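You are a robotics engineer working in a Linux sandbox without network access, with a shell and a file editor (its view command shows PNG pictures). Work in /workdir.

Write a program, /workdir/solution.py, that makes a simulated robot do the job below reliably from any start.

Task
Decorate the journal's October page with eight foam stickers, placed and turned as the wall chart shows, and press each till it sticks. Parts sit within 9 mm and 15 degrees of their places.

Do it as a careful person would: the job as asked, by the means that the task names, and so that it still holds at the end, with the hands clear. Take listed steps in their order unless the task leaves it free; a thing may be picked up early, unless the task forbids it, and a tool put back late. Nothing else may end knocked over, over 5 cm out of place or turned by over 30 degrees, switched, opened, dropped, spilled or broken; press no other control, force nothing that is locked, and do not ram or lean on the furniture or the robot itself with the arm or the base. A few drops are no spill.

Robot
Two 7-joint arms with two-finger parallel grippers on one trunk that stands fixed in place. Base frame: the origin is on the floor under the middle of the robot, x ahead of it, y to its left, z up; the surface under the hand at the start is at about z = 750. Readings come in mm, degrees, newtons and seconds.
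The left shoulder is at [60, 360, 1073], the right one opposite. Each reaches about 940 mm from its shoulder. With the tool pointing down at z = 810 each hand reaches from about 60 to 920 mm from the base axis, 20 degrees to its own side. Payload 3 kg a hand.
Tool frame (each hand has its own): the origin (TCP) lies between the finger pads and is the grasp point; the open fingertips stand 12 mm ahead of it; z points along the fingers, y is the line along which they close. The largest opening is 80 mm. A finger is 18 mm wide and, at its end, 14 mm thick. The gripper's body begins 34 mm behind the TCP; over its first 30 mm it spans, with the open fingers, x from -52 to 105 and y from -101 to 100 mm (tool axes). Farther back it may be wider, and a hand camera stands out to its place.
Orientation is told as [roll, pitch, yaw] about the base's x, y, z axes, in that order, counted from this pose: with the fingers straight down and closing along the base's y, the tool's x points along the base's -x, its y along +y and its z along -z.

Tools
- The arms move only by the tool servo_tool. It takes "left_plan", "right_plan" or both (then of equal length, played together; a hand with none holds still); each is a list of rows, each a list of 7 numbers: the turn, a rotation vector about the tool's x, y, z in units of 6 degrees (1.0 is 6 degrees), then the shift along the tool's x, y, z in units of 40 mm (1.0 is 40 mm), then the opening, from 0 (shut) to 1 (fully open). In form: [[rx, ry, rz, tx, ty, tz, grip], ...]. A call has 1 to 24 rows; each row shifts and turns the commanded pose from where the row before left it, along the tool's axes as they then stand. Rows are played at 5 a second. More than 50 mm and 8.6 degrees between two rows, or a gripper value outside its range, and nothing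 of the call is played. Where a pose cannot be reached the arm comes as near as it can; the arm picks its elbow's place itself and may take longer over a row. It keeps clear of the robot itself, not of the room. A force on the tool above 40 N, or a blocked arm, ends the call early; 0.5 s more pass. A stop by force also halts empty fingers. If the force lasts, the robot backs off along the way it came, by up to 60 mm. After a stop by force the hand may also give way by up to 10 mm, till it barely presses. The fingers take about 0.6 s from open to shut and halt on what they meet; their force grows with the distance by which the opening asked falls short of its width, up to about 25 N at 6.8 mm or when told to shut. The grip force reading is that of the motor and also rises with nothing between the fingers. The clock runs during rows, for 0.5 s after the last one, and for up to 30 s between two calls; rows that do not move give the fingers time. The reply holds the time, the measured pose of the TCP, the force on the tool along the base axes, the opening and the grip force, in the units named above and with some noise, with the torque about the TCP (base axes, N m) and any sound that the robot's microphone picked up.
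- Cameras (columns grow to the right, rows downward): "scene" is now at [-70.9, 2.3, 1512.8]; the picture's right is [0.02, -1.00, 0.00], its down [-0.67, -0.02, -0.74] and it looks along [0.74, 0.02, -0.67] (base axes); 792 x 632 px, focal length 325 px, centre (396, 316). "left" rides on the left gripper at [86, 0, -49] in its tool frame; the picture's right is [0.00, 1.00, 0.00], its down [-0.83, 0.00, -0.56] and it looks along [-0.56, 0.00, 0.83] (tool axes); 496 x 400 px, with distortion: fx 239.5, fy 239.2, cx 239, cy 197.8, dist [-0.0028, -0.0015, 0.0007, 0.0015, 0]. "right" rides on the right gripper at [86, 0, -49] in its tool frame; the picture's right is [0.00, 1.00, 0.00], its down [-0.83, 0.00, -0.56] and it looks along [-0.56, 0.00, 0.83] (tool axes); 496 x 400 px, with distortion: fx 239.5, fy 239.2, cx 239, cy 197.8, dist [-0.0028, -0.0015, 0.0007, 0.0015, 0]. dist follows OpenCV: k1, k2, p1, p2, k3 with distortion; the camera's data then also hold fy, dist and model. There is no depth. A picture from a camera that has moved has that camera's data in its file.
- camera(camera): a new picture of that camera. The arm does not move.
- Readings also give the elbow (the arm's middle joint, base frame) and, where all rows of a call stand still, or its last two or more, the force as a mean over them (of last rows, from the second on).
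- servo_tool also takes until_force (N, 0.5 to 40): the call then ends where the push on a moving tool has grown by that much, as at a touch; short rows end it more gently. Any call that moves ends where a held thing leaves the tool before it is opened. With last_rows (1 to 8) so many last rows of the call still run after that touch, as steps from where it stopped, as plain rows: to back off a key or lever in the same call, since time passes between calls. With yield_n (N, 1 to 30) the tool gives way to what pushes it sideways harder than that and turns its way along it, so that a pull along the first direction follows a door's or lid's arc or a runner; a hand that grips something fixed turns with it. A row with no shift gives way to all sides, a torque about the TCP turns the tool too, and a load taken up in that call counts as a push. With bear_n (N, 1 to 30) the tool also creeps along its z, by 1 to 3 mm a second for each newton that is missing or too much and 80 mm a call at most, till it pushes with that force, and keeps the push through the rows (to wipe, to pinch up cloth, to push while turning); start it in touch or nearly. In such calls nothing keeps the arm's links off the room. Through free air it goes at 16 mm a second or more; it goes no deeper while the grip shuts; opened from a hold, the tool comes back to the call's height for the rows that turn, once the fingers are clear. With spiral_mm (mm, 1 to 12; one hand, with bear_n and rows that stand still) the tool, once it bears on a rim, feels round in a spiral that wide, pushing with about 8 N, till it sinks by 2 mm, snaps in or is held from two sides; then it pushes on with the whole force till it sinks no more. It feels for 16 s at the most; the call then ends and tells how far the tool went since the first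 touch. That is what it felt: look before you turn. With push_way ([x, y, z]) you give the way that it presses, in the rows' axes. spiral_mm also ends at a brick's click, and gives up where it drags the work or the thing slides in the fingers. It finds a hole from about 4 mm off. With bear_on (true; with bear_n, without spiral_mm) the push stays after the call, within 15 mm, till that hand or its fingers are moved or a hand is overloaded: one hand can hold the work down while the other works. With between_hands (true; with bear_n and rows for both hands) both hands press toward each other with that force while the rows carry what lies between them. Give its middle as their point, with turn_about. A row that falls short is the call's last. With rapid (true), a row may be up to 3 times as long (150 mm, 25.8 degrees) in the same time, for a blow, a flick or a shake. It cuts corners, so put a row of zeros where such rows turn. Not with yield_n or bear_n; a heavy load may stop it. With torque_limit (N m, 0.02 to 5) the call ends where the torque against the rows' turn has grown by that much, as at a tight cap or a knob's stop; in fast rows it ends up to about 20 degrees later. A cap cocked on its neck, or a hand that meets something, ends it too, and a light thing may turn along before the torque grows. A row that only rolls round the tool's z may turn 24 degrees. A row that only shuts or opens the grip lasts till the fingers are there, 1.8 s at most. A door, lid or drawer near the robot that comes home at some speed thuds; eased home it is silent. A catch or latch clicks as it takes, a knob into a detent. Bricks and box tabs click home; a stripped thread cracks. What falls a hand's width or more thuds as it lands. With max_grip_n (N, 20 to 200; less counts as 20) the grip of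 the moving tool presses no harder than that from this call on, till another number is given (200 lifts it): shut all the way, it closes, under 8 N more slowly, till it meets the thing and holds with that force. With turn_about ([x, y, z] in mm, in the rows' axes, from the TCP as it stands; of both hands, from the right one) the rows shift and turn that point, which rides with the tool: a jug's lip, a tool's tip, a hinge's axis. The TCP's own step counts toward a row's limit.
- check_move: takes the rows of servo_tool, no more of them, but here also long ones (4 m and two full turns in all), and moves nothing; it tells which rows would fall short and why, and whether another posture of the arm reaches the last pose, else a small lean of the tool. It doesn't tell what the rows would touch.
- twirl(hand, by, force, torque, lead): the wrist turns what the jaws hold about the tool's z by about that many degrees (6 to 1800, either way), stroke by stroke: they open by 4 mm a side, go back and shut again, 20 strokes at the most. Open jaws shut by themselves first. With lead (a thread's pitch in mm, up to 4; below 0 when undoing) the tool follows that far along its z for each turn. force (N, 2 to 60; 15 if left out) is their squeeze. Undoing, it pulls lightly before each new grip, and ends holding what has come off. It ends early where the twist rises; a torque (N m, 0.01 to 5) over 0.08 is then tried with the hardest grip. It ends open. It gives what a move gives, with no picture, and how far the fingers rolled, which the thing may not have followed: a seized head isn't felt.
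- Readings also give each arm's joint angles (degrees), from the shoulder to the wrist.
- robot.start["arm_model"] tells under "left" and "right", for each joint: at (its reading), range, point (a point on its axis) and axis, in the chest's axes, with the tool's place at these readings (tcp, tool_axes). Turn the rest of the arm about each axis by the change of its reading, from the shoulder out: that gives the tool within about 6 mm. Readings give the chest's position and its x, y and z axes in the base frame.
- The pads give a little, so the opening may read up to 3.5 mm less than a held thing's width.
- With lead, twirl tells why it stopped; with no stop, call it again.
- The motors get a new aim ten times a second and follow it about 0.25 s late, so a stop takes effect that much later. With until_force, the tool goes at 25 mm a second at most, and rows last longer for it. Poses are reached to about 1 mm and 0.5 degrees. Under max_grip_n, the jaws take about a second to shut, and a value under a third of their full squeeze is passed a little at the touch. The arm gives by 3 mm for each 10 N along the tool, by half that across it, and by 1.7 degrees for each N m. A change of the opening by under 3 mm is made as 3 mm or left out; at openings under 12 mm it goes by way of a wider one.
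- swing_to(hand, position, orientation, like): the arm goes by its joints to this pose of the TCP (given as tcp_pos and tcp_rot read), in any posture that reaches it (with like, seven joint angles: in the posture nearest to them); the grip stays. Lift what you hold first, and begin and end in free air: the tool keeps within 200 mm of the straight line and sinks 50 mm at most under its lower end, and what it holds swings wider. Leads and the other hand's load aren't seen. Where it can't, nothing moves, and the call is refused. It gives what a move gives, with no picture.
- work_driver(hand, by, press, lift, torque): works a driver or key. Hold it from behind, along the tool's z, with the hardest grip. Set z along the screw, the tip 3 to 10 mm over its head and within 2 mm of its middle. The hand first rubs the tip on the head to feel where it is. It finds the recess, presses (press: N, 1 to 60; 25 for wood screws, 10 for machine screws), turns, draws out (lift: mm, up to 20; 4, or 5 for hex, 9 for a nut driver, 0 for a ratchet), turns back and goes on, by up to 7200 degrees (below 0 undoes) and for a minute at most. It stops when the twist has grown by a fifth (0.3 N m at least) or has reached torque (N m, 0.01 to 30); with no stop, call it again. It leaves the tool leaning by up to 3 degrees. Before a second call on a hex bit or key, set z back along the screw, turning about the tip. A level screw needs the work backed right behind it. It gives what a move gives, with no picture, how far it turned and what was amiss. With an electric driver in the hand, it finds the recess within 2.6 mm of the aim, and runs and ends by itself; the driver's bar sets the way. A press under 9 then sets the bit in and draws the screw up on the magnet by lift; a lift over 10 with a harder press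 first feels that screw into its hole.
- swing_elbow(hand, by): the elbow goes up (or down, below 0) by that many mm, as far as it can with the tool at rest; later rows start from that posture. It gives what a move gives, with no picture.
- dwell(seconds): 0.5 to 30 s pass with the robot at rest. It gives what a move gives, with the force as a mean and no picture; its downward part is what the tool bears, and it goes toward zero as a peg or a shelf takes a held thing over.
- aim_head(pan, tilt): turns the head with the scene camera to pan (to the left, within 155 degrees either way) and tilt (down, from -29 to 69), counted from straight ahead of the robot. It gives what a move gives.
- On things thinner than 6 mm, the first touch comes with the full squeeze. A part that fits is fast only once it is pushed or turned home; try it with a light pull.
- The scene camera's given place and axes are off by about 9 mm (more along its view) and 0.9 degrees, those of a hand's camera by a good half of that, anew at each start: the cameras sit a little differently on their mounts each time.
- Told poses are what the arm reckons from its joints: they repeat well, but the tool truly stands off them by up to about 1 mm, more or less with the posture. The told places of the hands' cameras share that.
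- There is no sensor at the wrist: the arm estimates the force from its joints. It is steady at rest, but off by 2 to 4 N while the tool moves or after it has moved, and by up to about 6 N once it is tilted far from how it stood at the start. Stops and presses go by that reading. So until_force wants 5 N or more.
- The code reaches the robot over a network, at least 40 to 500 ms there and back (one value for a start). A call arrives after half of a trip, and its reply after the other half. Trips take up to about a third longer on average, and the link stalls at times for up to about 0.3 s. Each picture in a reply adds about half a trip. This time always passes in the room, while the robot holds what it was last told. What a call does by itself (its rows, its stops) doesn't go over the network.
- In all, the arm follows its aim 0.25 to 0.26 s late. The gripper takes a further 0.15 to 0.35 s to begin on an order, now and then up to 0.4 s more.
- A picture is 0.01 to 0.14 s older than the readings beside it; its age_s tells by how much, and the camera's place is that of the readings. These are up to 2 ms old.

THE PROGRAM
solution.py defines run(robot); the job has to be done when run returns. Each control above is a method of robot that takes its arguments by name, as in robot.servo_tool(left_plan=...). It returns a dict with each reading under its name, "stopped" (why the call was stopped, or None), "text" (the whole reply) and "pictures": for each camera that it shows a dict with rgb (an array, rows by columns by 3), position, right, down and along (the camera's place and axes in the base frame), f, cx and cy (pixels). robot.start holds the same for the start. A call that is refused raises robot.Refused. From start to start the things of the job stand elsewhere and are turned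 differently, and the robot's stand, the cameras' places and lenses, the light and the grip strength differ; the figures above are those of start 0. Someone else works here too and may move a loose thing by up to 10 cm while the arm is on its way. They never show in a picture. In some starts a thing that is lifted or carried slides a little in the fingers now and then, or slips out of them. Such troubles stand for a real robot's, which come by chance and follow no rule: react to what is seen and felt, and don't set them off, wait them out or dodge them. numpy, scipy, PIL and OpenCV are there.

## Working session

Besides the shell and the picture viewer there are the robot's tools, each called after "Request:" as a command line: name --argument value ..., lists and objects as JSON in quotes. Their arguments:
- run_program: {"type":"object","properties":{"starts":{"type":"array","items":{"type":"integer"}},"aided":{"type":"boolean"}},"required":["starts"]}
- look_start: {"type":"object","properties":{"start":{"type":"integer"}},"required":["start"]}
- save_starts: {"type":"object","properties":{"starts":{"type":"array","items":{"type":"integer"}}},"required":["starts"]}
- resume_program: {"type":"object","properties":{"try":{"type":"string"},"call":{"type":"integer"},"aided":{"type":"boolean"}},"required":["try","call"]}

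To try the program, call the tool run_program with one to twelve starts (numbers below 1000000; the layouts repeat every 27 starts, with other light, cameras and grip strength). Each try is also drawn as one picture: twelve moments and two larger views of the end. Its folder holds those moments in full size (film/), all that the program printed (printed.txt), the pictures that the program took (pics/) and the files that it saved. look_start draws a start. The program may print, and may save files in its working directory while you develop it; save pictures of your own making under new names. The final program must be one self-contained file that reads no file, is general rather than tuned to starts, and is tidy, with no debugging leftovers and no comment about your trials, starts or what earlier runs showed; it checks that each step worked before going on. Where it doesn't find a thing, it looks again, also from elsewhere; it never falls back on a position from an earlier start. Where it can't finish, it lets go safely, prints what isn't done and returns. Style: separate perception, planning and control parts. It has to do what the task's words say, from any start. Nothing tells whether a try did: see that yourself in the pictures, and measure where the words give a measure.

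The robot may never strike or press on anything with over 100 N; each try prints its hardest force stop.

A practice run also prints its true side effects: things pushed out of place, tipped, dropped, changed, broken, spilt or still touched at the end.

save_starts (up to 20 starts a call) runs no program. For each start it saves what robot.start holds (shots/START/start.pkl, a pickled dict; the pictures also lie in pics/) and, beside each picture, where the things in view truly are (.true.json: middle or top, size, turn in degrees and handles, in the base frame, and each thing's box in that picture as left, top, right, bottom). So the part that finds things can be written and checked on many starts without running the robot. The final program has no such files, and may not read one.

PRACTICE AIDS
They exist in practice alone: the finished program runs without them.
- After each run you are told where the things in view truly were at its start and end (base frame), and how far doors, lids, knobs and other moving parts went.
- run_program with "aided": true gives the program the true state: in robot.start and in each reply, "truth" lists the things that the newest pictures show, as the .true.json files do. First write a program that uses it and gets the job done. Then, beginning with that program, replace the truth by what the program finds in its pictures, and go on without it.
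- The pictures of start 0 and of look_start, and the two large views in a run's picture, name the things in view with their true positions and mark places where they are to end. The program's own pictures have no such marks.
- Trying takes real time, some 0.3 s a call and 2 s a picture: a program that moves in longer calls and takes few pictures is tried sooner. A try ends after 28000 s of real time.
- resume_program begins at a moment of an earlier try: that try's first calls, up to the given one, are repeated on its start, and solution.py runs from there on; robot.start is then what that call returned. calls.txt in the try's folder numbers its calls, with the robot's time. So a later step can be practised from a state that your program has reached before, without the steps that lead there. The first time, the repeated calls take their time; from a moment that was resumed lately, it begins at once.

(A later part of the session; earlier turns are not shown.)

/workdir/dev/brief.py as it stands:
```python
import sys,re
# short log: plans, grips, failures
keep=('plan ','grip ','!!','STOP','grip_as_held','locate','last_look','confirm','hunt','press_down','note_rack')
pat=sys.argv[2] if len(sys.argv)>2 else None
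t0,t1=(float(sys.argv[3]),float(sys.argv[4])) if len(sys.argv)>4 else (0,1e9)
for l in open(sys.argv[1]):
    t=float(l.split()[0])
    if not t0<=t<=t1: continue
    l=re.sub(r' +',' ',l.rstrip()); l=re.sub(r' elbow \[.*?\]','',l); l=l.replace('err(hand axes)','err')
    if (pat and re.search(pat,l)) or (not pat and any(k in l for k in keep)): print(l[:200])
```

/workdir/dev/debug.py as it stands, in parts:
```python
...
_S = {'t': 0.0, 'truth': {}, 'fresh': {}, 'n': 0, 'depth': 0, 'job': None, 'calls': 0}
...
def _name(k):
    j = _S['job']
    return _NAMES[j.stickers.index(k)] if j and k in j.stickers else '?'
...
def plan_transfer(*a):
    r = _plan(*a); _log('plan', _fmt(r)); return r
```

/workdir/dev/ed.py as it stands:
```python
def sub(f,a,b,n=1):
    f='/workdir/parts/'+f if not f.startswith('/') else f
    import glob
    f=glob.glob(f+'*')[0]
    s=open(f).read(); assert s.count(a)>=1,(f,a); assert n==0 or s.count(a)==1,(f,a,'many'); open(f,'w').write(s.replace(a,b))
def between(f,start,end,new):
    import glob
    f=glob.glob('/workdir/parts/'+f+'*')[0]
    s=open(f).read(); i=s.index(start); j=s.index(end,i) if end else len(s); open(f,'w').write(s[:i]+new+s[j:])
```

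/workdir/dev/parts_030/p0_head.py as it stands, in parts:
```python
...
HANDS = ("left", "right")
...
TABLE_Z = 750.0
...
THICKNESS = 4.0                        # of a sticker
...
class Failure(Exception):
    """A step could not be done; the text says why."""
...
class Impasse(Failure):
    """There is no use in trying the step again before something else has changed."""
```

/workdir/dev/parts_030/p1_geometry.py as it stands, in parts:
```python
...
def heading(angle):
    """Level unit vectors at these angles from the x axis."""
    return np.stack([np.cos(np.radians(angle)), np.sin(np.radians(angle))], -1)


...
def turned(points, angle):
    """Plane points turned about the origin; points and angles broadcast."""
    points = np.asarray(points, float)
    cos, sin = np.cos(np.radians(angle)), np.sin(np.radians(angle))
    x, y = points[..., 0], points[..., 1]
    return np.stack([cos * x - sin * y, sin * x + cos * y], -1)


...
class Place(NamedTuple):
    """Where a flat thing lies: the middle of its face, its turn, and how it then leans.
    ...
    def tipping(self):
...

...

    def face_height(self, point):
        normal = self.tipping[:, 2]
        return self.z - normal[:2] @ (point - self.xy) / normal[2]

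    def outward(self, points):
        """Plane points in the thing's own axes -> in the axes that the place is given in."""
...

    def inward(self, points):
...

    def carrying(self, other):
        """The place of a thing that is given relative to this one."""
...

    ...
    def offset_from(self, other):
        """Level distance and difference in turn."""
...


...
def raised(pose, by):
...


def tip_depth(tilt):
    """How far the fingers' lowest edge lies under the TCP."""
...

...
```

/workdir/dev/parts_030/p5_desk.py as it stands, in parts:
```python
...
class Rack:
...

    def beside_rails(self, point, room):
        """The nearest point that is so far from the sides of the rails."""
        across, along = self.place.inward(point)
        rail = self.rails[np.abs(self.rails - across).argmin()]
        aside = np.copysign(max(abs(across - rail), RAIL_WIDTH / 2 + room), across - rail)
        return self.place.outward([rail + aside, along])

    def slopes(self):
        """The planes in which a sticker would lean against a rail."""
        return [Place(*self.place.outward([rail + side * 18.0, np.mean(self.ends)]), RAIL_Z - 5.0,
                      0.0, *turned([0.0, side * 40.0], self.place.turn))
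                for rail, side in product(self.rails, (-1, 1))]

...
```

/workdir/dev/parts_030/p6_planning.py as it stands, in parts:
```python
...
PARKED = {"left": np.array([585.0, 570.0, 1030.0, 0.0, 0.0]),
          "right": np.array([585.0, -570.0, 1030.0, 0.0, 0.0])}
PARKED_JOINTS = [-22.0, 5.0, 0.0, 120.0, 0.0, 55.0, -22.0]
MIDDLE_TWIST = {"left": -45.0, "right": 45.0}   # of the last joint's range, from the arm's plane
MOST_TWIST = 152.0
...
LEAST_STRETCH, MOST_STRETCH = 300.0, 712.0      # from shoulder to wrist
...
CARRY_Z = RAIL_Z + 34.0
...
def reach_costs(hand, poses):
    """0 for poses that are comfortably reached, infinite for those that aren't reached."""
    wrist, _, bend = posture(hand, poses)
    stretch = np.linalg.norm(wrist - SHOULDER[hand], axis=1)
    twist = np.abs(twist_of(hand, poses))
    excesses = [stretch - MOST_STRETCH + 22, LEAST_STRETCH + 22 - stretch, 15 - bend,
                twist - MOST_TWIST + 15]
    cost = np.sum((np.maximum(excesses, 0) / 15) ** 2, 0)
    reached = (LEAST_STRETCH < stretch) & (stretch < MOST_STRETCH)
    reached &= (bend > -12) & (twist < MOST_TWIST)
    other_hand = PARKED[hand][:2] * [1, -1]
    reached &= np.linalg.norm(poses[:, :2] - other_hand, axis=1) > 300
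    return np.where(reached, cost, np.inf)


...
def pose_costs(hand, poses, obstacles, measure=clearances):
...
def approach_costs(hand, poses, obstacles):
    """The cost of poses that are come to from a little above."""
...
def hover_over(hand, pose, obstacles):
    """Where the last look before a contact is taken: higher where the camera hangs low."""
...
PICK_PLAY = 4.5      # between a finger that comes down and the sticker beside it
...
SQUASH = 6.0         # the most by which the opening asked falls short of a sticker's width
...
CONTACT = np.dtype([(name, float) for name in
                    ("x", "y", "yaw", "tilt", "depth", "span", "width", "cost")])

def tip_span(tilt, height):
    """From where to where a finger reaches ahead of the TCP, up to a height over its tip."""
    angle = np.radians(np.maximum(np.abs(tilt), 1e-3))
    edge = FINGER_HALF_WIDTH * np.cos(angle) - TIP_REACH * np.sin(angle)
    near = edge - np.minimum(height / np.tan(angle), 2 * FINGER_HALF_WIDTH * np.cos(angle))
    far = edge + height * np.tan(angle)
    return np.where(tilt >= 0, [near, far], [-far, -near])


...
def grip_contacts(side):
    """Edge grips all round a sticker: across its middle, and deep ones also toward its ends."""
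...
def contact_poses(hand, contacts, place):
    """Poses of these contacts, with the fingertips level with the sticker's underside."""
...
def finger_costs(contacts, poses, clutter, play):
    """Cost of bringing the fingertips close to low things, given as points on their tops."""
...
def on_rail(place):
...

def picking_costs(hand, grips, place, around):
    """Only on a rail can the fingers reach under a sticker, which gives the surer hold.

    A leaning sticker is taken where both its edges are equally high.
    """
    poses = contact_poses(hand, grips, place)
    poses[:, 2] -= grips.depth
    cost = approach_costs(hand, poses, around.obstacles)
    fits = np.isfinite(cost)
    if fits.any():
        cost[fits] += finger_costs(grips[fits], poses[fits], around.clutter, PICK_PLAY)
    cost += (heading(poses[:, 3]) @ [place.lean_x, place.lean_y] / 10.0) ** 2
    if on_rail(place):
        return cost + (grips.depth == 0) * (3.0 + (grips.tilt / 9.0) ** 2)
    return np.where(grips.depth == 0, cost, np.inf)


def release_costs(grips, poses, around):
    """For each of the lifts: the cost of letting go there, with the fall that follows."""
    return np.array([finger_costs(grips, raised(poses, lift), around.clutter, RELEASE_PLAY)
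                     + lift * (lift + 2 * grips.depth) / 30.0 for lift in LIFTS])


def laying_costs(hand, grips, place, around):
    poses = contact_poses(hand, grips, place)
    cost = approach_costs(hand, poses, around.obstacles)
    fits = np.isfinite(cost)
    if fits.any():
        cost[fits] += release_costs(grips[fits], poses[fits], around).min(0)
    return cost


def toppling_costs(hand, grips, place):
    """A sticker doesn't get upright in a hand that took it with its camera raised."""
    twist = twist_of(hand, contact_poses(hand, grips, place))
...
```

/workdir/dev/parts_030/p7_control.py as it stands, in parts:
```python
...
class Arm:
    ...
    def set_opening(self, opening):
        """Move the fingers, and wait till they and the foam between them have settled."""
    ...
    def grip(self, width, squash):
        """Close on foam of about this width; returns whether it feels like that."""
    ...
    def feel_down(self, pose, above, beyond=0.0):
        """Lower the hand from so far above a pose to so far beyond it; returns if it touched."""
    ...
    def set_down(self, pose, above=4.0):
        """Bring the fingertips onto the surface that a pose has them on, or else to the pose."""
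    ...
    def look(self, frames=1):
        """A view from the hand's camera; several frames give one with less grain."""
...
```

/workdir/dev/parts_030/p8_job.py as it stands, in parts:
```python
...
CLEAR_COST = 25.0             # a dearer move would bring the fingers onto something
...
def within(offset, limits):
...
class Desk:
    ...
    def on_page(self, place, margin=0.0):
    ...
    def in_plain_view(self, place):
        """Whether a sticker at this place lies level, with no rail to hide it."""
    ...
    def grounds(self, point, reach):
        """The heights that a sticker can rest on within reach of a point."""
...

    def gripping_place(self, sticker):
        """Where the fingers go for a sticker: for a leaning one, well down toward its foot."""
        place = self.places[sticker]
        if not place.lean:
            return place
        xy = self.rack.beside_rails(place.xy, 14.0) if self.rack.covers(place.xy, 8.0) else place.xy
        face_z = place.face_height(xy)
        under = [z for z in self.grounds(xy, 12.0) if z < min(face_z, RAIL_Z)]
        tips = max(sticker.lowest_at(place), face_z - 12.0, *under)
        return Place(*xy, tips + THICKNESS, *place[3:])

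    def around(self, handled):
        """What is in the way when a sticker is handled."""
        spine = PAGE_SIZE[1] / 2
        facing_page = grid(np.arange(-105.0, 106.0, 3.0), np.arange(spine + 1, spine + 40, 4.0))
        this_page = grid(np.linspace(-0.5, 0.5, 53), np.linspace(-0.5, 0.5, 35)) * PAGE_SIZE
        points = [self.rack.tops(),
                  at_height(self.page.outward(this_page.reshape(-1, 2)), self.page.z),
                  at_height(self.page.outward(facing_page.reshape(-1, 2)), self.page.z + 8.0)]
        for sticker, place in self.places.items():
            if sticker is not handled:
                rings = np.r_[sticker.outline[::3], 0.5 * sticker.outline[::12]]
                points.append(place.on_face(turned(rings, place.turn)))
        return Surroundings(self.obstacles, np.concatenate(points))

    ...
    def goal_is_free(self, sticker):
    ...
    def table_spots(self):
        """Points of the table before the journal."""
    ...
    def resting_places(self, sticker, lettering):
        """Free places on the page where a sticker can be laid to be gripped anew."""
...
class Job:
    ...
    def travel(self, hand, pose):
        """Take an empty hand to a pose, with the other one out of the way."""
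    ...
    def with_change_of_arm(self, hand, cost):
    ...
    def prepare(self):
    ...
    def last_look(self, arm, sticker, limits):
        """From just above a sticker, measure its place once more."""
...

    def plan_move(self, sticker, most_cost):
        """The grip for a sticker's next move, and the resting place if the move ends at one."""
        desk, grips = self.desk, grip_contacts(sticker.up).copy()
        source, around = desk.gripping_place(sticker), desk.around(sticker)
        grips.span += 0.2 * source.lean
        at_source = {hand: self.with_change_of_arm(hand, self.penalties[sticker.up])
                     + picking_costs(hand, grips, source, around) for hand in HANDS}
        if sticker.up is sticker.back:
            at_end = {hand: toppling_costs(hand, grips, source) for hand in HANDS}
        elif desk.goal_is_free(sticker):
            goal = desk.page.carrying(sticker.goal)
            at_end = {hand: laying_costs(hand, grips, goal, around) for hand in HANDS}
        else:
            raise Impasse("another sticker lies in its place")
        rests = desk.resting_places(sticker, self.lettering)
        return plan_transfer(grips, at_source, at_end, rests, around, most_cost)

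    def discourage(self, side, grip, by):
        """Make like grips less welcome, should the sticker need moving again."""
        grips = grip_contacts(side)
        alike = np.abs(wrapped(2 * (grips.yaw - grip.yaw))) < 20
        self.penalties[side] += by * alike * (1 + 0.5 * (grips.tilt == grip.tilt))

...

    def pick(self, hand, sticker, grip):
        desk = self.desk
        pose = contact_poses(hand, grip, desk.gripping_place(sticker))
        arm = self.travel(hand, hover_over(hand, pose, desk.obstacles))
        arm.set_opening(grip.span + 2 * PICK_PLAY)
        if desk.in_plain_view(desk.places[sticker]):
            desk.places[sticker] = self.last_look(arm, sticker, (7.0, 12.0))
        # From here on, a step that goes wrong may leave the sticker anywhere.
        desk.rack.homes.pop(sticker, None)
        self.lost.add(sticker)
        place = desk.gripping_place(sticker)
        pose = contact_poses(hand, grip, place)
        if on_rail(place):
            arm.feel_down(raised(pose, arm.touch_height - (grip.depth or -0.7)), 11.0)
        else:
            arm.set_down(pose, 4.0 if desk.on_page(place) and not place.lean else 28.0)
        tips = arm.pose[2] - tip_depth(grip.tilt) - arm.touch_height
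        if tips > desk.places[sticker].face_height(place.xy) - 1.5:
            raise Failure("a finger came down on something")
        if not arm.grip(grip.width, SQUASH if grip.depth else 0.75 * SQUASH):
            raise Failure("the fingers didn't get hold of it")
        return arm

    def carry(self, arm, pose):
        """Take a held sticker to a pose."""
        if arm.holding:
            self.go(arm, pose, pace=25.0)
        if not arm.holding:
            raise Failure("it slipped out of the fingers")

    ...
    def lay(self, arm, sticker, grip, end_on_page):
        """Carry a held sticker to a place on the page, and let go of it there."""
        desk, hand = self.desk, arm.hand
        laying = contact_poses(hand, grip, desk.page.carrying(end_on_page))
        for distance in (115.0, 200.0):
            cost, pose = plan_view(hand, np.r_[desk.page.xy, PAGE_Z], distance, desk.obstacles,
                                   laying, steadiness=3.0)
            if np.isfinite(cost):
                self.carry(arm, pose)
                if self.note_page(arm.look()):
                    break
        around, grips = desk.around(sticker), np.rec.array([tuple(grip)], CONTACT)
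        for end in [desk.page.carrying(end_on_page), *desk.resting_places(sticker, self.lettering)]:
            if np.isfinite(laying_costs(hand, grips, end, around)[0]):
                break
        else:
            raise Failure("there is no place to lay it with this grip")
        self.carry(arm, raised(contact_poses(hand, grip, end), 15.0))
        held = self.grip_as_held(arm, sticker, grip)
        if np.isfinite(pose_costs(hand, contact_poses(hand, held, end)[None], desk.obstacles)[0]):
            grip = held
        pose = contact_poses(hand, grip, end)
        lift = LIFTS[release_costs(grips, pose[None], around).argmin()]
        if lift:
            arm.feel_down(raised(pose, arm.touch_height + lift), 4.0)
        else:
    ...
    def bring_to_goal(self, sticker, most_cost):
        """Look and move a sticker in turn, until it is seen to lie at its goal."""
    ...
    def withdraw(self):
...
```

```bash
cd /workdir && python3 dev/brief.py runs/030_start2012/log.txt 'plan|!!|grip |note_page|locate|confirm' 570 900 | cut -c1-200 | head -50; echo; python3 dev/brief.py runs/030_start2014/log.txt '.' 862 900 | cut -c1-230; grep -n "" runs/030_start2014/calls.txt | sed -n 408,416p | cut -c1-300
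```

```text
 575.0 c284 locate chocolate cake -> (785.0 -44.9 782.0 21.4) off [414.90 21.10] TRUE (784.1 -45.3 782.0 21.0) tilt 0 err [-1. 0.1] 0
 575.0 c284 plan [[2.89 right <x-2.8 y-7.2 yaw66 t-14 d5.0 o28.1 w25.1 c0.6>] None]
 602.3 c293 grip 25.13 6.00 -> True right pose [783.7 -51.2 788.3 87. -14.1] F [ 0.1 -2. -1.4] open 20.2 asked 19.1 sq 5.6 z1132
 609.9 c296 note_page View -> True right (607.9 331.6 757.0 0.2) []
 609.9 c296 !! lay Failure there is no place to lay it with this grip
 609.9 c296 !! transfer Failure there is no place to lay it with this grip
 638.6 c314 confirm tint (570.8 255.7 754.0 -1.5) -> (571.5 254.9 757.4 -1.9 lean 27 0)
 638.6 c314 locate chocolate cake -> (571.5 254.9 760.5 -1.9 lean 27 0) off [48.31 2.07] TRUE (572.5 255.8 760.0 -4.0) tilt 23 err [0.6 1.2] 2
 638.6 c314 plan [[6.40 left <x0.9 y1.0 yaw318 t0 d0.0 o37.6 w32.3 c2.0>] None]
 668.1 c323 grip 32.28 4.50 -> False left pose [572.6 256.3 769.8 -44.2 0.2] F [ 1.5 -0.6 -1.6] open 25.0 asked 24.6 sq 0.1 z1287
 668.1 c323 !! pick Failure the fingers didn't get hold of it
 668.1 c323 !! transfer Failure the fingers didn't get hold of it
 679.4 c329 note_page View -> True left (604.9 329.6 757.0 0.2) []
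 690.1 c338 confirm tint (570.5 249.7 754.0 -13.8) -> (572.2 250.9 759.1 -9.1 lean 18 1)
 690.1 c338 locate chocolate cake -> (572.2 250.9 758.5 -9.1 lean 18 1) off [52.53 9.36] TRUE (572.4 250.9 759.0 -10.0) tilt 18 err [ 0.1 -0.2] 1
 690.1 c338 plan [[3.85 left <x0.4 y1.2 yaw342 t0 d0.0 o34.9 w31.2 c0.5>] None]
 714.1 c345 grip 31.21 4.50 -> False left pose [573.2 252.1 769.9 -27.2 -0.1] F [-0.5 -0.5 -0.3] open 24.0 asked 23.5 sq 0.1 z1289
 714.1 c345 !! pick Failure the fingers didn't get hold of it
 714.1 c345 !! transfer Failure the fingers didn't get hold of it
 725.4 c351 note_page View -> True left (604.8 328.8 757.0 0.2) []
 736.5 c360 confirm tint (568.7 246.4 754.0 -16.0) -> (570.5 247.8 760.2 -12.3 lean 18 -0)
 736.5 c360 locate chocolate cake -> (570.5 247.8 758.4 -12.3 lean 18 -0) off [52.65 12.57] TRUE (570.3 247.9 758.0 -13.0) tilt 16 err [-0. 0.2] 1
 736.5 c360 plan [[2.88 left <x-3.5 y-6.9 yaw228 t8 d0.0 o28.3 w24.8 c0.8>] None]
 753.4 c365 !! pick Failure a finger came down on something
 753.4 c365 !! transfer Failure a finger came down on something
 770.3 c379 confirm tint (571.1 248.3 754.0 -12.9) -> (571.0 247.8 758.9 -12.3 lean 16 -1)
 770.3 c379 locate chocolate cake -> (571.0 247.8 758.0 -12.3 lean 16 -1) off [53.07 12.51] TRUE (570.3 247.9 758.0 -13.0) tilt 15 err [-0.5 0.5] 1
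 770.3 c379 plan [[3.87 left <x3.3 y-0.3 yaw330 t8 d0.0 o35.5 w32.3 c2.3>] None]
 789.1 c384 !! pick Failure a finger came down on something
 789.1 c384 !! transfer Failure a finger came down on something
 809.4 c398 confirm tint (568.5 246.5 754.0 -15.8) -> (570.3 247.7 759.7 -12.1 lean 17 -1)
 809.4 c398 locate chocolate cake -> (570.3 247.7 758.2 -12.1 lean 17 -1) off [52.61 12.37] TRUE (570.3 247.9 758.0 -13.0) tilt 15 err [0.2 0.1] 1
 815.5 c401 locate macaron -> (881.7 73.9 761.3 12.1 lean 0 19) off [340.44 11.85] TRUE (879.6 72.7 760.0 11.0) tilt 19 err [-2.4 -0.5] 1
 815.5 c401 !! transfer Impasse no grip on it is within reach and clear of other things
 822.5 c405 locate chocolate cake -> (571.2 248.0 758.2 -12.1 lean 17 -1) off [53.10 12.32] TRUE (570.3 247.9 758.0 -13.0) tilt 15 err [-0.8 0.4] 1
 822.5 c405 plan [[4.38 left <x-3.5 y-6.9 yaw48 t-8 d0.0 o28.3 w24.8 c0.9>] None]
 845.2 c411 !! pick Failure a finger came down on something
 845.2 c411 !! transfer Failure a finger came down on something
 864.1 c425 confirm tint (570.1 244.6 754.0 -13.6) -> (570.7 245.1 759.9 -12.2 lean 15 -0)
 864.1 c425 locate chocolate cake -> (570.7 245.1 757.9 -12.2 lean 15 -0) off [54.54 12.39] TRUE (570.3 247.9 758.0 -13.0) tilt 15 err [-2.7 -0.7] 1
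 864.1 c425 plan [[14.31 left <x-0.8 y-2.0 yaw102 t40 d0.0 o29.8 w25.1 c10.0>] (556.9 292.6 761.0 -29.8)]
 885.0 c432 grip 25.14 4.50 -> True left pose [569.3 242.9 765.8 89.8 39.9] F [-0.8 1.1 1.4] open 21.1 asked 20.6 sq 5.8 z1266
 889.8 c435 note_page View -> True left (606.8 328.3 757.0 0.2) [([607.0, 330.0, 753.0], -90.0)]

 871.9 c407 press_down [575.7 327.4 773. -17.9 0. ] 9.00 2.00 -> 7.98 left pose [575.9 326.8 790.9 -17.7 0.3] F [ 1.5 -0.1 1.4] open 0.0 asked 0.0 sq 0.0 z1307
 871.9 c407 fasten cupcake
 871.9 c407 press cupcake
 874.1 c409 last_look left cupcake [6.00 10.00] -> (529.5 324.1 761.0 1.4) TRUE (528.9 325.0 761.0 1.0) tilt 0 err [ 0.8 -0.7] 0
 879.3 c412 STOP stopped in row 6 (left hand): the force on the tool passed its limit a left pose [530.1 324. 773.5 -16.6 -0.1] F [-12.3 1.9 31.4] open 0.0 asked 0.0 sq 0.1 z1316
 879.3 c412 !! press_down Failure the press was stopped
 879.3 c412 !! press Failure the press was stopped
 879.3 c412 let_go
 886.6 c416 note_page View -> True left (607.7 278.5 757.0 0.6) []
 886.6 c416 locate cupcake -> (528.3 324.2 761.0 1.3) off [0.96 0.71] TRUE (528.9 325.0 761.0 1.0) tilt 0 err [-0.4 -1. ] 0
 886.6 c416 press cupcake
 889.6 c418 last_look left cupcake [6.00 10.00] -> (529.6 323.9 761.0 1.6) TRUE (528.9 325.0 761.0 1.0) tilt 0 err [ 0.9 -0.8] 1
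408:408 874.1 s servo_tool
409:409 874.3 s camera
410:410 875.8 s servo_tool
411:411 877.5 s servo_tool
412:412 879.3 s servo_tool
413:413 881.2 s servo_tool
414:414 884.1 s servo_tool
415:415 886.6 s servo_tool
416:416 886.9 s camera
```

```bash
cd /workdir && python3 dev/brief.py runs/030_start2017/log.txt '.' 258 275 | cut -c1-230; grep -n "" runs/030_start2017/calls.txt | sed -n 129,134p | cut -c1-400; cat dev/picks.py; for d in runs/028_* runs/030_*; do grep -A8 "pick .* macaron" $d/log.txt | grep -E "pick [lr]|  grip " | sed -e 's/.*pick [a-z]* macaron//' -e 's/.*grip .* -> \([TF]\).*open/ \1 open/' -e 's/elbow.*//' | paste - - | sed "s/^/${d: -4} /"; done | grep -v "d0.0" | cut -c1-130
```

```text
 260.4 c127 last_look left donut [7.00 12.00] -> (540.5 156.8 761.0 -0.6) TRUE (540.4 158.3 761.0 -1.0) tilt 0 err [ 1.4 -0.5] 0
 264.5 c129 feel_down [540. 156.6 769. -66.6 0. ] 4.00 4.50 -> True left pose [539.6 156. 769.7 -66.4 -0.3] F [ 0.3 -1.9 -0.3] open 37.2 asked 37.7 sq 0.1 z1300
 266.2 c130 STOP stopped in row 2 (left hand): the held thing left the tool; the comman left pose [540.3 156.1 770.6 -66.5 -0.3] F [-0.5 -1.8 0.9] open 19.5 asked 24.2 sq 16.3 z1300
 267.9 c131 STOP stopped in row 6 (left hand): the force on the tool passed its limit a left pose [540.4 156. 770.7 -66.5 -0.4] F [ 0.5 -1.4 -0.3] open 24.5 asked 24.2 sq 0.0 z1300
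 270.0 c132 grip 28.70 4.50 -> True left pose [540.4 155.8 771.7 -66.5 -0.5] F [-0.8 -1.7 -0.2] open 25.0 asked 24.2 sq 2.6 z1300
 271.7 c133 lay left donut <x-0.5 y-0.2 yaw294 t0 d0.0 o28.7 w28.7 c0.2> (80.7 -6.7 4.0 0.0)
 274.0 c135 note_page View -> True left (604.5 179.5 757.0 0.2) [([605.0, 180.0, 753.0], -90.0)]
129:129 264.5 s servo_tool
130:130 266.2 s servo_tool
131:131 267.9 s servo_tool
132:132 270.0 s servo_tool
133:133 271.7 s servo_tool
134:134 274.0 s servo_tool
import sys,re,glob,json
from collections import defaultdict
R=defaultdict(list)
for run in sys.argv[1:]:
  for d in sorted(glob.glob('/workdir/runs/%s_*'%run)):
    cur=None
    for l in open(d+'/log.txt'):
        if m:=re.search(r'locate ([a-z ]+) -> \((\S+) (\S+) (\S+) \S+( lean)?',l): z=float(m[4]); lean=bool(m[5])
        if m:=re.search(r' pick (left|right) ([a-z ]+) <.* yaw(\S+) t(\S+) d(\S+)',l):
            where='lean' if lean else 'rail' if 781<z<783 else 'page' if abs(z-761)<0.1 else 'table' if z<756 else 'floor' if z<770 else 'top'
            cur=R[where,'deep' if float(m[5]) else 'flat',abs(int(m[4]))]; cur.append('.'); info=(d[-4:],m[2][:6],l.split()[0],m[1][0],m[3],m[4],m[5])
        if cur and '!! pick' in l:
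            cur[-1]='L' if 'been seen' in l else 'D' if 'came down' in l else 'N' if 'get hold' in l else 'X'
            if where=='rail': print('rail fail',cur[-1],info)
        elif cur and '!! transfer' in l and 'slipped' in l or cur and '!! transfer' in l and 'left the tool' in l: cur[-1]='s'
for k in sorted(R): print(k,''.join(R[k]))
1017  <x-11.7 y0.0 yaw180 t25 d2.5 o26.5 w21.9 c4.3>	 T open 18.4 asked 15.9 sq 8.5 
1018  <x0.2 y0.0 yaw72 t-20 d7.5 o45.6 w42.6 c1.1>	 T open 37.8 asked 36.6 sq 4.3 
1020  <x0.6 y1.9 yaw282 t-14 d5.0 o46.9 w43.8 c1.2>	 T open 38.5 asked 37.8 sq 6.4 
1021  <x0.2 y0.0 yaw72 t-20 d7.5 o45.5 w42.6 c1.1>	 T open 37.6 asked 36.6 sq 4.9 
1022  <x0.0 y-0.2 yaw72 t-14 d5.0 o45.7 w42.7 c0.3>	 T open 37.2 asked 36.7 sq 5.0 
1023  <x-10.9 y0.1 yaw0 t-20 d2.5 o27.6 w22.6 c5.3>	 T open 18.8 asked 16.6 sq 8.2 
1025  <x-10.9 y-0.1 yaw0 t-20 d2.5 o26.8 w22.2 c4.9>	 T open 18.1 asked 16.2 sq 6.2 
1026  <x-11.7 y0.1 yaw180 t25 d2.5 o26.7 w22.1 c5.1>	 T open 18.1 asked 16.1 sq 9.6 
1094  <x-10.9 y0.0 yaw180 t20 d2.5 o26.5 w22.4 c3.6>	 T open 18.4 asked 16.4 sq 8.2 
2012  <x-10.9 y0.1 yaw180 t20 d2.5 o26.6 w22.6 c3.6>	 F open 20.0 asked 19.8 sq 0.0 
2013  <x-10.9 y0.0 yaw0 t-20 d2.5 o26.7 w22.5 c5.0>	 T open 18.0 asked 16.5 sq 8.8 
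2014  <x-10.9 y0.1 yaw180 t20 d2.5 o26.6 w22.5 c4.0>	 T open 18.9 asked 16.5 sq 8.1 
2015  <x0.1 y-0.2 yaw72 t-14 d5.0 o46.0 w43.0 c0.4>	 T open 37.6 asked 37.0 sq 5.2 
2016  <x-13.0 y-0.1 yaw180 t32 d2.5 o26.8 w22.2 c5.9>	 T open 18.9 asked 16.2 sq 5.9 
2017  <x0.1 y-2.0 yaw78 t-20 d5.0 o46.5 w43.2 c1.8>	 T open 38.0 asked 37.2 sq 4.2 
2019  <x0.4 y3.8 yaw282 t-14 d7.5 o47.5 w44.5 c1.4>	 T open 39.7 asked 38.5 sq 4.9 
2020  <x-0.4 y-1.4 yaw72 t-20 d7.5 o45.9 w42.9 c0.9>	 T open 38.2 asked 36.9 sq 5.1 
2021  <x0.6 y1.2 yaw72 t-14 d5.0 o45.9 w42.8 c0.3>	 T open 37.9 asked 36.8 sq 4.5 
2022  <x-10.9 y0.1 yaw0 t-20 d2.5 o26.6 w22.5 c4.7>	 T open 18.2 asked 16.5 sq 11.1 
```

```bash
cd /workdir && grep -l -i "opening\|grip" dev/e*.py | tr '\n' ' '; for f in dev/e12.py dev/e13.py dev/e14.py; do echo "--- $f"; head -c 1500 $f; done; ls runs | sed 's/_start.*//' | uniq -c | tr '\n' ' '; ls NOTES* notes* 2>/dev/null
```

```text
dev/e1.py dev/e10.py dev/e11.py dev/e13.py dev/e14.py dev/e16.py dev/e17.py dev/e18.py dev/e2.py dev/e3.py dev/e4.py dev/e5.py dev/e6.py dev/e7.py dev/e8.py dev/e9.py --- dev/e12.py

def run(robot):
    job = Job(robot); job.prepare(); desk = job.desk
    rng = np.random.default_rng(int(abs(robot.start['left_tcp_pos'][0] * 10 + robot.start['right_tcp_pos'][1] * 130)))
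    out = open('press.txt', 'w')
    def say(*a): print(*a, file=out, flush=True)
    placed = []
    for k in job.stickers:
        for _ in range(5):
            try:
                job.locate(k)
                if within(job.offset(k), CLOSE_ENOUGH): placed.append(k); break
                job.transfer(k)
            except Failure as e: say('fail', _name(k), e); job.let_go()
    sign = 1; hist = {k: [] for k in placed}
    for rnd in range(4):
        try:
            forces = [[0, 0, 3, 4.5, 6, 8, 11, 14], [0, 3, 4.5, 6, 8, 11, 14, 14], [14] * 8, [0, 0, 20, 20, 24, 24, 28, 28]][rnd]
            for k, f in zip(placed, rng.permutation(forces)):
                kept = 0
                if f:
                    try: job.locate(k); kept = job.press(k, f, 2.0)
                    except Failure as e: kept = -1; say('fail', _name(k), e); job.let_go()
                hist[k].append('%4.1f' % kept)
            slips, text = _knock(job, sign); sign = -sign
            say('round', rnd, text)
            for k in placed: hist[k].append('-> %-16s|' % ('%s %.0f' % slips[k] if k in slips else '?'))
        except Exception as e:
            say('FAIL', traceback.format_exc()[-300:]); job.let_go()
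    for k in placed: say('%-15s' % _name(k), *hist[k], _fmt(job.offset(k)))
    job.withdraw()
--- dev/e13.py

def run(robot):
    job = Job(robot); job.prepare(); desk = job.desk
    seed = int(abs(robot.start['left_tcp_pos'][0] * 10 + robot.start['right_tcp_pos'][1] * 130))
    rng = np.random.default_rng(seed); out = open('grips.txt', 'w'); rec = []
    def true(k):
        t = _S['fresh'].get('foam %s sticker' % _name(k)); return (_tplace(k, t), t['tilt']) if t else (None, None)
    for j in ([6, 3, 5], [6, 2, 4], [7, 0, 6], [1, 3, 2])[seed % 4]:
        k = job.stickers[j]; G = job.grips[k]; goal = k.goal
        k.goal = Place(-35, 0, THICKNESS, 0.0)
        def centre():
            for _ in range(3):
                try:
                    job.locate(k)
                    if job.offset(k)[0] < 25: return True
                    job.transfer(k)
                except Failure: job.let_go()
        base = np.array([c - tilt_cost(t) for c, t in zip(G.cost, G.tilt)])
        if not centre(): continue
        for n in range(22):
            try:
                p = desk.places[k]
                tilt = [0, -25, 0, 14, -14, 0, 20, -20, 8, 25][rng.integers(10)]
                ok = (G.tilt == tilt) & (base < 3.0) & (G.depth == 0)
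                ok &= picking_costs('left', G, p, desk.around(k)) < 3
                if not ok.any(): continue
                i = rng.choice(np.nonzero(ok)[0]); g = G[i]
                lift = rng.choice([0, 0, 1.0]) if tilt == 0 else 0.0
                squash = rng.choice([3.0, 4.0])
                arm = job.travel('left', raised(contact_poses('left'--- dev/e14.py

def close(arm, width, two, slow):
    story = []
    def go(o):
        arm.asked_opening = float(o)
        for _ in range(5):
            stop = arm.play(np.zeros((6, 6)), max_grip_n=20 if slow else 200)
            story.append((round(o - width, 1), bool(stop), round(arm.opening - o, 1), arm.squeeze))
            if not stop: break
    if two: go(width + 1.6); go(width - 1.6)
    go(width - (4.8 if two else 4.5))
    if arm.squeeze < 1.8: go(arm.asked_opening - 3.2)
    return arm.holding and arm.opening > 0.55 * width, story

def run(robot):
    job = Job(robot); job.prepare(); desk = job.desk
    seed = int(abs(robot.start['left_tcp_pos'][0] * 10 + robot.start['right_tcp_pos'][1] * 130))
    rng = np.random.default_rng(seed); out = open('grips.txt', 'w'); rec = []
    def true(k):
        t = _S['fresh'].get('foam %s sticker' % _name(k)); return (_tplace(k, t), t['tilt']) if t else (None, None)
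    for j in ([6, 3, 5], [6, 2, 4], [7, 0, 6], [1, 3, 2])[seed % 4]:
        k = job.stickers[j]; G = job.grips[k]; goal = k.goal
        k.goal = Place(-35, 0, THICKNESS, 0.0)
        def centre():
            for _ in range(3):
                try:
                    job.locate(k)
                    if job.offset(k)[0] < 25: return True
                    job.transfer(k)
                except Failure: job.let_go()
        base = np.array([c - tilt_cost(t) for c, t in zip(G.cost, G.tilt)])
        if not centre(): continue
        for n in range(24):
            try:
             1 003       1 004       1 005       1 006       1 007       1 008       1 009      12 010       5 011       1 012       1 013       2 014       3 015       4 016       3 017       3 018       4 019       4 020       2 021       2 022       4 023      12 024       8 025       8 026       6 027      12 028      12 029      12 030 
```

```bash
cd /workdir && cat dev/slips.py | head -30; for r in 024 028 030; do python3 dev/slips.py $r; done | cut -c1-170
```

```text
import sys,re,glob,json
for run in sys.argv[1:]:
  for d in sorted(glob.glob('/workdir/runs/%s_*'%run)):
    L=open(d+'/log.txt').read().split('\n'); T=[json.loads(l) for l in open(d+'/truth.txt')] if glob.glob(d+'/truth.txt') else []
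    for i,l in enumerate(L):
        m=re.search(r' pick (left|right) ([a-z ]+) <.* (yaw\S+ t\S+ d\S+)',l)
        if m: name,grip=m[2],m[1][0]+' '+m[3]; g=None; stop=None
        m=re.search(r' grip .* pose \[(.*?)\].* sq (\S+)',l)
        if m: g=(float(l.split()[0]),[round(float(x)) for x in m[1].split()[:3]],m[2]); stop=None
        m=re.search(r'STOP.* pose \[(.*?)\]',l)
        if m: stop=(float(l.split()[0]),[round(float(x)) for x in m[1].split()[:3]])
        m=re.search(r'!! transfer \w+ (.*)',l)
        if m and 'no grip' not in l and 'been seen' not in l and 'came down' not in l and 'lies in' not in l:
            c=int(l.split()[1][1:]); land=next((t[3]['foam %s sticker'%name] for t in T if t[0]>c and 'foam %s sticker'%name in t[3]),None)
            kind='nohold' if 'get hold' in l else 'slip'
            print(d.split('/')[-1].replace('_start','.'),name[:6],grip,kind,g and g[1:],stop and '+%.0fs %s'%(stop[0]-g[0],stop[1]) if kind=='slip' else '','->',land and ([round(x) for x in land[0]],round(land[2])))
024.1005 ice cr r yaw54 t-25 d2.5 nohold ([850, -72, 791], '0.1')  -> None
024.1008 ice cr r yaw60 t-20 d2.5 nohold ([832, -64, 791], '0.0')  -> None
024.1008 macaro r yaw60 t-20 d2.5 nohold ([810, -11, 789], '0.0')  -> None
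024.1008 cupcak r yaw66 t-8 d0.0 nohold ([539, 188, 769], '0.1')  -> None
024.1008 cupcak r yaw66 t0 d0.0 nohold ([548, 198, 768], '0.2')  -> None
024.1008 cupcak r yaw66 t-8 d0.0 nohold ([551, 215, 769], '0.0')  -> None
024.1008 cupcak l yaw66 t20 d0.0 slip ([545, 202, 773], '2.9') None -> None
024.1009 donut l yaw324 t8 d0.0 slip ([710, 76, 794], '2.6') +10s [562, 311, 850] -> None
024.1009 macaro l yaw0 t-14 d0.0 slip ([835, 66, 794], '3.8') +5s [626, 58, 830] -> None
028.1020 ice cr r yaw60 t-20 d5.0 slip ([819, -14, 788], '6.6') +4s [774, -15, 892] -> ([769, 2, 777], 134)
028.1020 donut l yaw294 t0 d0.0 slip ([541, 262, 770], '3.6') +3s [601, 249, 812] -> ([581, 261, 759], 0)
028.1020 cheese l yaw228 t0 d0.0 nohold ([752, -15, 791], '0.1')  -> ([727, -21, 762], 180)
028.1022 ice cr r yaw90 t-14 d5.0 slip ([818, -108, 788], '5.3') +13s [537, 190, 786] -> ([537, 189, 759], 0)
028.1022 donut l yaw294 t0 d0.0 slip ([682, 215, 770], '2.6') None -> ([684, 214, 759], 0)
028.1023 donut r yaw102 t0 d5.0 slip ([747, -130, 786], '6.2') +13s [600, 100, 784] -> ([600, 99, 759], 0)
028.1023 donut l yaw282 t0 d0.0 slip ([597, 97, 770], '2.0') None -> ([599, 97, 759], 0)
028.1024 cheese l yaw300 t14 d0.0 slip ([531, 227, 773], '2.9') None -> ([524, 232, 759], 0)
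028.1024 cheese l yaw48 t8 d0.0 nohold ([526, 232, 771], '0.2')  -> ([516, 213, 759], 0)
028.1025 ice cr r yaw72 t-14 d5.0 nohold ([831, -89, 789], '0.1')  -> ([860, -75, 761], 20)
028.1025 macaro r yaw186 t20 d0.0 nohold ([834, -24, 795], '0.0')  -> ([839, -25, 780], 0)
028.1026 cheese r yaw132 t0 d0.0 slip ([780, -82, 790], '1.2') None -> ([525, 231, 759], 0)
028.1089 donut l yaw294 t-8 d0.0 slip ([686, 226, 771], '2.7') +4s [617, 206, 816] -> ([631, 214, 759], 0)
028.1089 macaro l yaw276 t-20 d0.0 nohold ([816, -4, 794], '0.1')  -> ([810, -25, 776], 40)
028.1094 ice cr l yaw180 t32 d0.0 nohold ([856, 15, 798], '0.1')  -> ([851, 14, 780], 0)
028.1094 ice cr l yaw168 t32 d0.0 nohold ([860, 14, 795], '0.0')  -> ([876, 12, 765], 38)
030.2012 macaro l yaw180 t20 d2.5 nohold ([837, 69, 792], '0.0')  -> ([881, 73, 759], 19)
030.2012 chocol r yaw66 t-14 d5.0 slip ([784, -51, 788], '5.6') None -> ([573, 257, 758], 23)
030.2012 chocol l yaw318 t0 d0.0 nohold ([573, 256, 770], '0.1')  -> ([573, 252, 757], 18)
030.2012 chocol l yaw342 t0 d0.0 nohold ([573, 252, 770], '0.1')  -> ([571, 249, 756], 16)
030.2017 macaro r yaw78 t-20 d5.0 slip ([847, -96, 786], '4.2') +5s [589, -95, 812] -> ([590, -110, 752], 180)
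030.2017 macaro l yaw0 t-8 d0.0 nohold ([433, -45, 764], '0.1')  -> ([474, 37, 752], 0)
030.2019 cheese l yaw312 t0 d0.0 slip ([753, -7, 792], '1.1') None -> ([524, 280, 759], 0)
030.2020 ice cr r yaw96 t-14 d5.0 slip ([833, -122, 788], '3.5') +5s [602, -122, 812] -> ([622, -119, 752], 0)
030.2020 macaro r yaw0 t-14 d0.0 nohold ([542, 145, 774], '0.1')  -> ([542, 144, 759], 0)
030.2023 macaro r yaw0 t-20 d0.0 slip ([828, -15, 793], '3.7') +7s [496, -17, 819] -> ([518, -24, 752], 0)Traceback (most recent call last):
  File "/workdir/dev/slips.py", line 16, in <module>
    print(d.split('/')[-1].replace('_start','.'),name[:6],grip,kind,g and g[1:],stop and '+%.0fs %s'%(stop[0]-g[0],stop[1]) if kind=='slip' else '','->',land and ([round(x) for x in land[0]],round(land[2])))
                                                                                                              ~^^^
TypeError: 'NoneType' object is not subscriptable
```

```bash
cd /workdir && cat > /tmp/e3.py <<'EOF'
exec(open('/workdir/dev/ed.py').read())
sub('p1','''    def face_height(self, point):
        normal = self.tipping[:, 2]
        return self.z - normal[:2] @ (point - self.xy) / normal[2]
''','''    def face_height(self, points):
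        normal = self.tipping[:, 2]
        return self.z - (points - self.xy) @ normal[:2] / normal[2]
''')
between('p5','    def beside_rails(','    def slopes(','')
between('p8','    def gripping_place(','    def around(','''    def gripping_places(self, sticker):
        """Level places to take a sticker at; for a leaning one, also lower and toward its foot."""
        place = self.places[sticker]
        if not place.lean:
            return [place]
        downhill = np.array([place.lean_y, -place.lean_x]) / place.lean
        tips = [z for z in [*self.grounds(place.xy, 30.0), place.z - 8.0]
                if max(place.z - 16.0, TABLE_Z) <= z < place.z - 1.0]
        return [Place(*(place.xy + aside * downhill), z + THICKNESS, place.turn)
                for z, aside in product(tips or [TABLE_Z], (0.0, 4.0, 8.0))]

''')
between('p6','def picking_costs(','def release_costs(','''def picking_costs(hand, grips, place, around):
    """Only on a rail can the fingers reach under a sticker, which gives the surer hold."""
    if on_rail(place):
        cost = (grips.depth == 0) * (3.0 + (grips.tilt / 9.0) ** 2)
    else:
        cost = np.where(grips.depth == 0, 0.0, np.inf)
    poses = contact_poses(hand, grips, place)
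    poses[:, 2] -= grips.depth
    fits = np.isfinite(cost)
    cost[fits] += approach_costs(hand, poses[fits], around.obstacles)
    fits = np.isfinite(cost)
    if fits.any():
        cost[fits] += finger_costs(grips[fits], poses[fits], around.clutter, PICK_PLAY)
    return cost


def leaning_costs(grips, place, level):
    """The cost of gripping a leaning sticker as if it lay at a level place.

    Both edges between the pads should stand well over the fingertips, and about equally high.
    """
    if not place.lean:
        return np.zeros(len(grips))
    ahead = heading(place.turn + grips.yaw)
    pads = place.outward(np.c_[grips.x, grips.y]) + (ahead.T * tip_span(grips.tilt, 2.5).mean(0)).T
    half = turned(ahead, 90.0) * grips.width[:, None] / 2
    edges = np.array([place.face_height(pads + half), place.face_height(pads - half)])
    hold = edges.min(0) - level.z + THICKNESS
    slope = np.ptp(edges, axis=0) / grips.width
    cost = (np.maximum(5.5 - hold, 0) / 1.2) ** 2 + (slope / 0.15) ** 2
    return np.where(hold > 1.5, cost + (place.offset_from(level)[0] / 5.0) ** 2, np.inf)


''')
sub('p6','''    excesses = [stretch - MOST_STRETCH + 22, LEAST_STRETCH + 22 - stretch, 15 - bend,
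                twist - MOST_TWIST + 15]
''','''    apart = np.linalg.norm(poses[:, :2] - PARKED[hand][:2] * [1, -1], axis=1)
    excesses = [stretch - MOST_STRETCH + 22, LEAST_STRETCH + 22 - stretch, 15 - bend,
                twist - MOST_TWIST + 15, HANDS_APART + 22 - apart]
''')
sub('p6','''    reached &= (bend > -12) & (twist < MOST_TWIST)
    other_hand = PARKED[hand][:2] * [1, -1]
    reached &= np.linalg.norm(poses[:, :2] - other_hand, axis=1) > 300
''','''    reached &= (bend > -12) & (twist < MOST_TWIST) & (apart > HANDS_APART)
''')
sub('p6','''MIDDLE_TWIST =''','''HANDS_APART = 290.0     # between the working hand and the parked one
MIDDLE_TWIST =''')
between('p8','    def plan_move(','    def discourage(','''    def taking_costs(self, hand, sticker, grips):
        """For each of a sticker's gripping places, the costs of these grips there."""
        desk, around = self.desk, self.desk.around(sticker)
        return np.array([picking_costs(hand, grips, level, around)
                         + leaning_costs(grips, desk.places[sticker], level)
                         for level in desk.gripping_places(sticker)])

    def plan_move(self, sticker, most_cost):
        """The grip for a sticker's next move, and the resting place if the move ends at one."""
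        desk, grips = self.desk, grip_contacts(sticker.up).copy()
        source, around = desk.places[sticker], desk.around(sticker)
        grips.span += 0.1 * source.lean
        at_source = {hand: self.with_change_of_arm(hand, self.penalties[sticker.up])
                     + self.taking_costs(hand, sticker, grips).min(0) for hand in HANDS}
        if sticker.up is sticker.back:
            at_end = {hand: toppling_costs(hand, grips, source) for hand in HANDS}
        elif desk.goal_is_free(sticker):
            goal = desk.page.carrying(sticker.goal)
            at_end = {hand: laying_costs(hand, grips, goal, around) for hand in HANDS}
        else:
            raise Impasse("another sticker lies in its place")
        rests = desk.resting_places(sticker, self.lettering)
        return plan_transfer(grips, at_source, at_end, rests, around, most_cost)

''')
between('p8','    def pick(self, hand','    def carry(','''    def pick(self, hand, sticker, grip):
        desk = self.desk
        best = self.taking_costs(hand, sticker, alone(grip)).argmin()
        pose = contact_poses(hand, grip, desk.gripping_places(sticker)[best])
        arm = self.travel(hand, hover_over(hand, pose, desk.obstacles))
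        arm.set_opening(grip.span + 2 * PICK_PLAY)
        if desk.in_plain_view(desk.places[sticker]):
            desk.places[sticker] = self.last_look(arm, sticker, (7.0, 12.0))
            pose = contact_poses(hand, grip, desk.places[sticker])
        # From here on, a step that goes wrong may leave the sticker anywhere.
        desk.rack.homes.pop(sticker, None)
        self.lost.add(sticker)
        place = desk.places[sticker]
        if on_rail(place):
            arm.feel_down(raised(pose, arm.touch_height - (grip.depth or -0.7)), 11.0)
        else:
            arm.set_down(pose, 4.0 if desk.on_page(place) and not place.lean else 28.0)
        if arm.pose[2] - tip_depth(grip.tilt) - arm.touch_height > place.z - 1.5:
            raise Failure("a finger came down on something")
        if not arm.grip(grip.width, SQUASH if grip.depth else 0.75 * SQUASH):
            raise Failure("the fingers didn't get hold of it")
        return arm

''')
sub('p6','''def tip_span(tilt, height):''','''def alone(contact):
    return np.rec.array([tuple(contact)], CONTACT)


def tip_span(tilt, height):''')
between('p8','''        around, grips = desk.around(sticker), np.rec''','''        self.carry(arm, raised(contact_poses(hand, grip, end), 15.0))''','''        around, grips, end = desk.around(sticker), alone(grip), desk.page.carrying(end_on_page)
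        if not within(end.offset_from(planned), (4.0, 2.0)):
            ends = [end, *desk.resting_places(sticker, self.lettering),
                    *(Place(*spot, TABLE_Z + THICKNESS, planned.turn) for spot in desk.table_spots())]
            end = next((end for end in ends
                        if laying_costs(hand, grips, end, around)[0] < CLEAR_COST), None)
            if end is None:
                raise Failure("there is no place to lay it with this grip")
''')
sub('p8','''        laying = contact_poses(hand, grip, desk.page.carrying(end_on_page))
''','''        planned = desk.page.carrying(end_on_page)
        laying = contact_poses(hand, grip, planned)
''')
EOF
python3 /tmp/e3.py && sed -n '/def lay(self/,/def press(self/p' parts/p8_job.py && grep -n "gripping_place\b\|beside_rails" parts/*.py dev/debug.py
cat > dev/e19.py <<'EOF'

def run(robot):
    global places_to_look
    job = Job(robot); job.prepare(); desk = job.desk; out = open('fin.txt', 'w')
    rng = np.random.default_rng(int(abs(robot.start['left_tcp_pos'][0]) * 10))
    places_to_look = lambda middle, old=places_to_look: old(middle)[:3]
    lay, state = Job.lay, {}
    def drop(self, arm, sticker, grip, end):
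        Job.lay = lay
        kind = state['kind'] = rng.choice(['rack', 'rack', 'edge', 'near'])
        for _ in range(60):
            if kind == 'rack': xy = desk.rack.place.outward(desk.rack.middle + rng.uniform([-95, -75], [55, 75]))
            elif kind == 'edge': xy = desk.page.outward([[rng.uniform(-105, 20), -70 + rng.uniform(-12, 8)], [-105 + rng.uniform(-12, 8), rng.uniform(-70, 60)]][rng.integers(2)])
            else: xy = rng.uniform([520, desk.rack.place.y - 50], [660, desk.page.y])
            pose = np.r_[xy, CARRY_Z + rng.uniform(0, 10), arm.pose[3:]]
            if np.linalg.norm(xy - arm.pose[:2]) > 12 and pose_costs(arm.hand, pose[None], desk.obstacles, travel_clearances)[0] < 3: break
        else: pose = raised(arm.pose, 15)
        self.carry(arm, pose); arm.set_opening(arm.asked_opening + 25); arm.look()
        state['t'] = _S['fresh'].get('foam %s sticker' % _name(sticker))
        raise Failure('dropped on purpose')
    for i in rng.permutation(8)[:6]:
        k = job.stickers[i]; state.clear()
        Job.lay = drop
        t0 = _S['t']
        for cost in (CLEAR_COST, np.inf):
            if k not in job.placed: job.bring_to_goal(k, cost)
        Job.lay = lay; t = state.get('t')
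        print(_name(k)[:6], 't%.0f' % t0, state.get('kind'), t and (np.int32((desk.rack.place if state['kind'] == 'rack' else desk.page).inward(t['centre'][:2])).tolist(), round(t['centre'][2]), t['tilt']), 'OK' if k in job.placed else 'FAIL ' + job.troubles.get(k, ''), 'moves', job.moves[k], file=out, flush=True)
    job.withdraw()
EOF
./build.sh debug e19
```

```text
    def lay(self, arm, sticker, grip, end_on_page):
        """Carry a held sticker to a place on the page, and let go of it there."""
        desk, hand = self.desk, arm.hand
        planned = desk.page.carrying(end_on_page)
        laying = contact_poses(hand, grip, planned)
        for distance in (115.0, 200.0):
            cost, pose = plan_view(hand, np.r_[desk.page.xy, PAGE_Z], distance, desk.obstacles,
                                   laying, steadiness=3.0)
            if np.isfinite(cost):
                self.carry(arm, pose)
                if self.note_page(arm.look()):
                    break
        around, grips, end = desk.around(sticker), alone(grip), desk.page.carrying(end_on_page)
        if not within(end.offset_from(planned), (4.0, 2.0)):
            ends = [end, *desk.resting_places(sticker, self.lettering),
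                    *(Place(*spot, TABLE_Z + THICKNESS, planned.turn) for spot in desk.table_spots())]
            end = next((end for end in ends
                        if laying_costs(hand, grips, end, around)[0] < CLEAR_COST), None)
            if end is None:
                raise Failure("there is no place to lay it with this grip")
        self.carry(arm, raised(contact_poses(hand, grip, end), 15.0))
        held = self.grip_as_held(arm, sticker, grip)
        if np.isfinite(pose_costs(hand, contact_poses(hand, held, end)[None], desk.obstacles)[0]):
            grip = held
        pose = contact_poses(hand, grip, end)
        lift = LIFTS[release_costs(grips, pose[None], around).argmin()]
        if lift:
            arm.feel_down(raised(pose, arm.touch_height + lift), 4.0)
        else:
            arm.set_down(pose)
        arm.set_opening(grip.span + 2 * RELEASE_PLAY)
        desk.places[sticker] = end
        self.lost.discard(sticker)
        arm.follow([raised(arm.pose, 10.0)], pace=5.0)
        arm.set_opening(arm.asked_opening + 12.0)    # in case it still hangs on a pad
        arm.follow([raised(arm.pose, 12.0)], pace=12.0)

    def press(self, sticker):
2307 solution.py
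```

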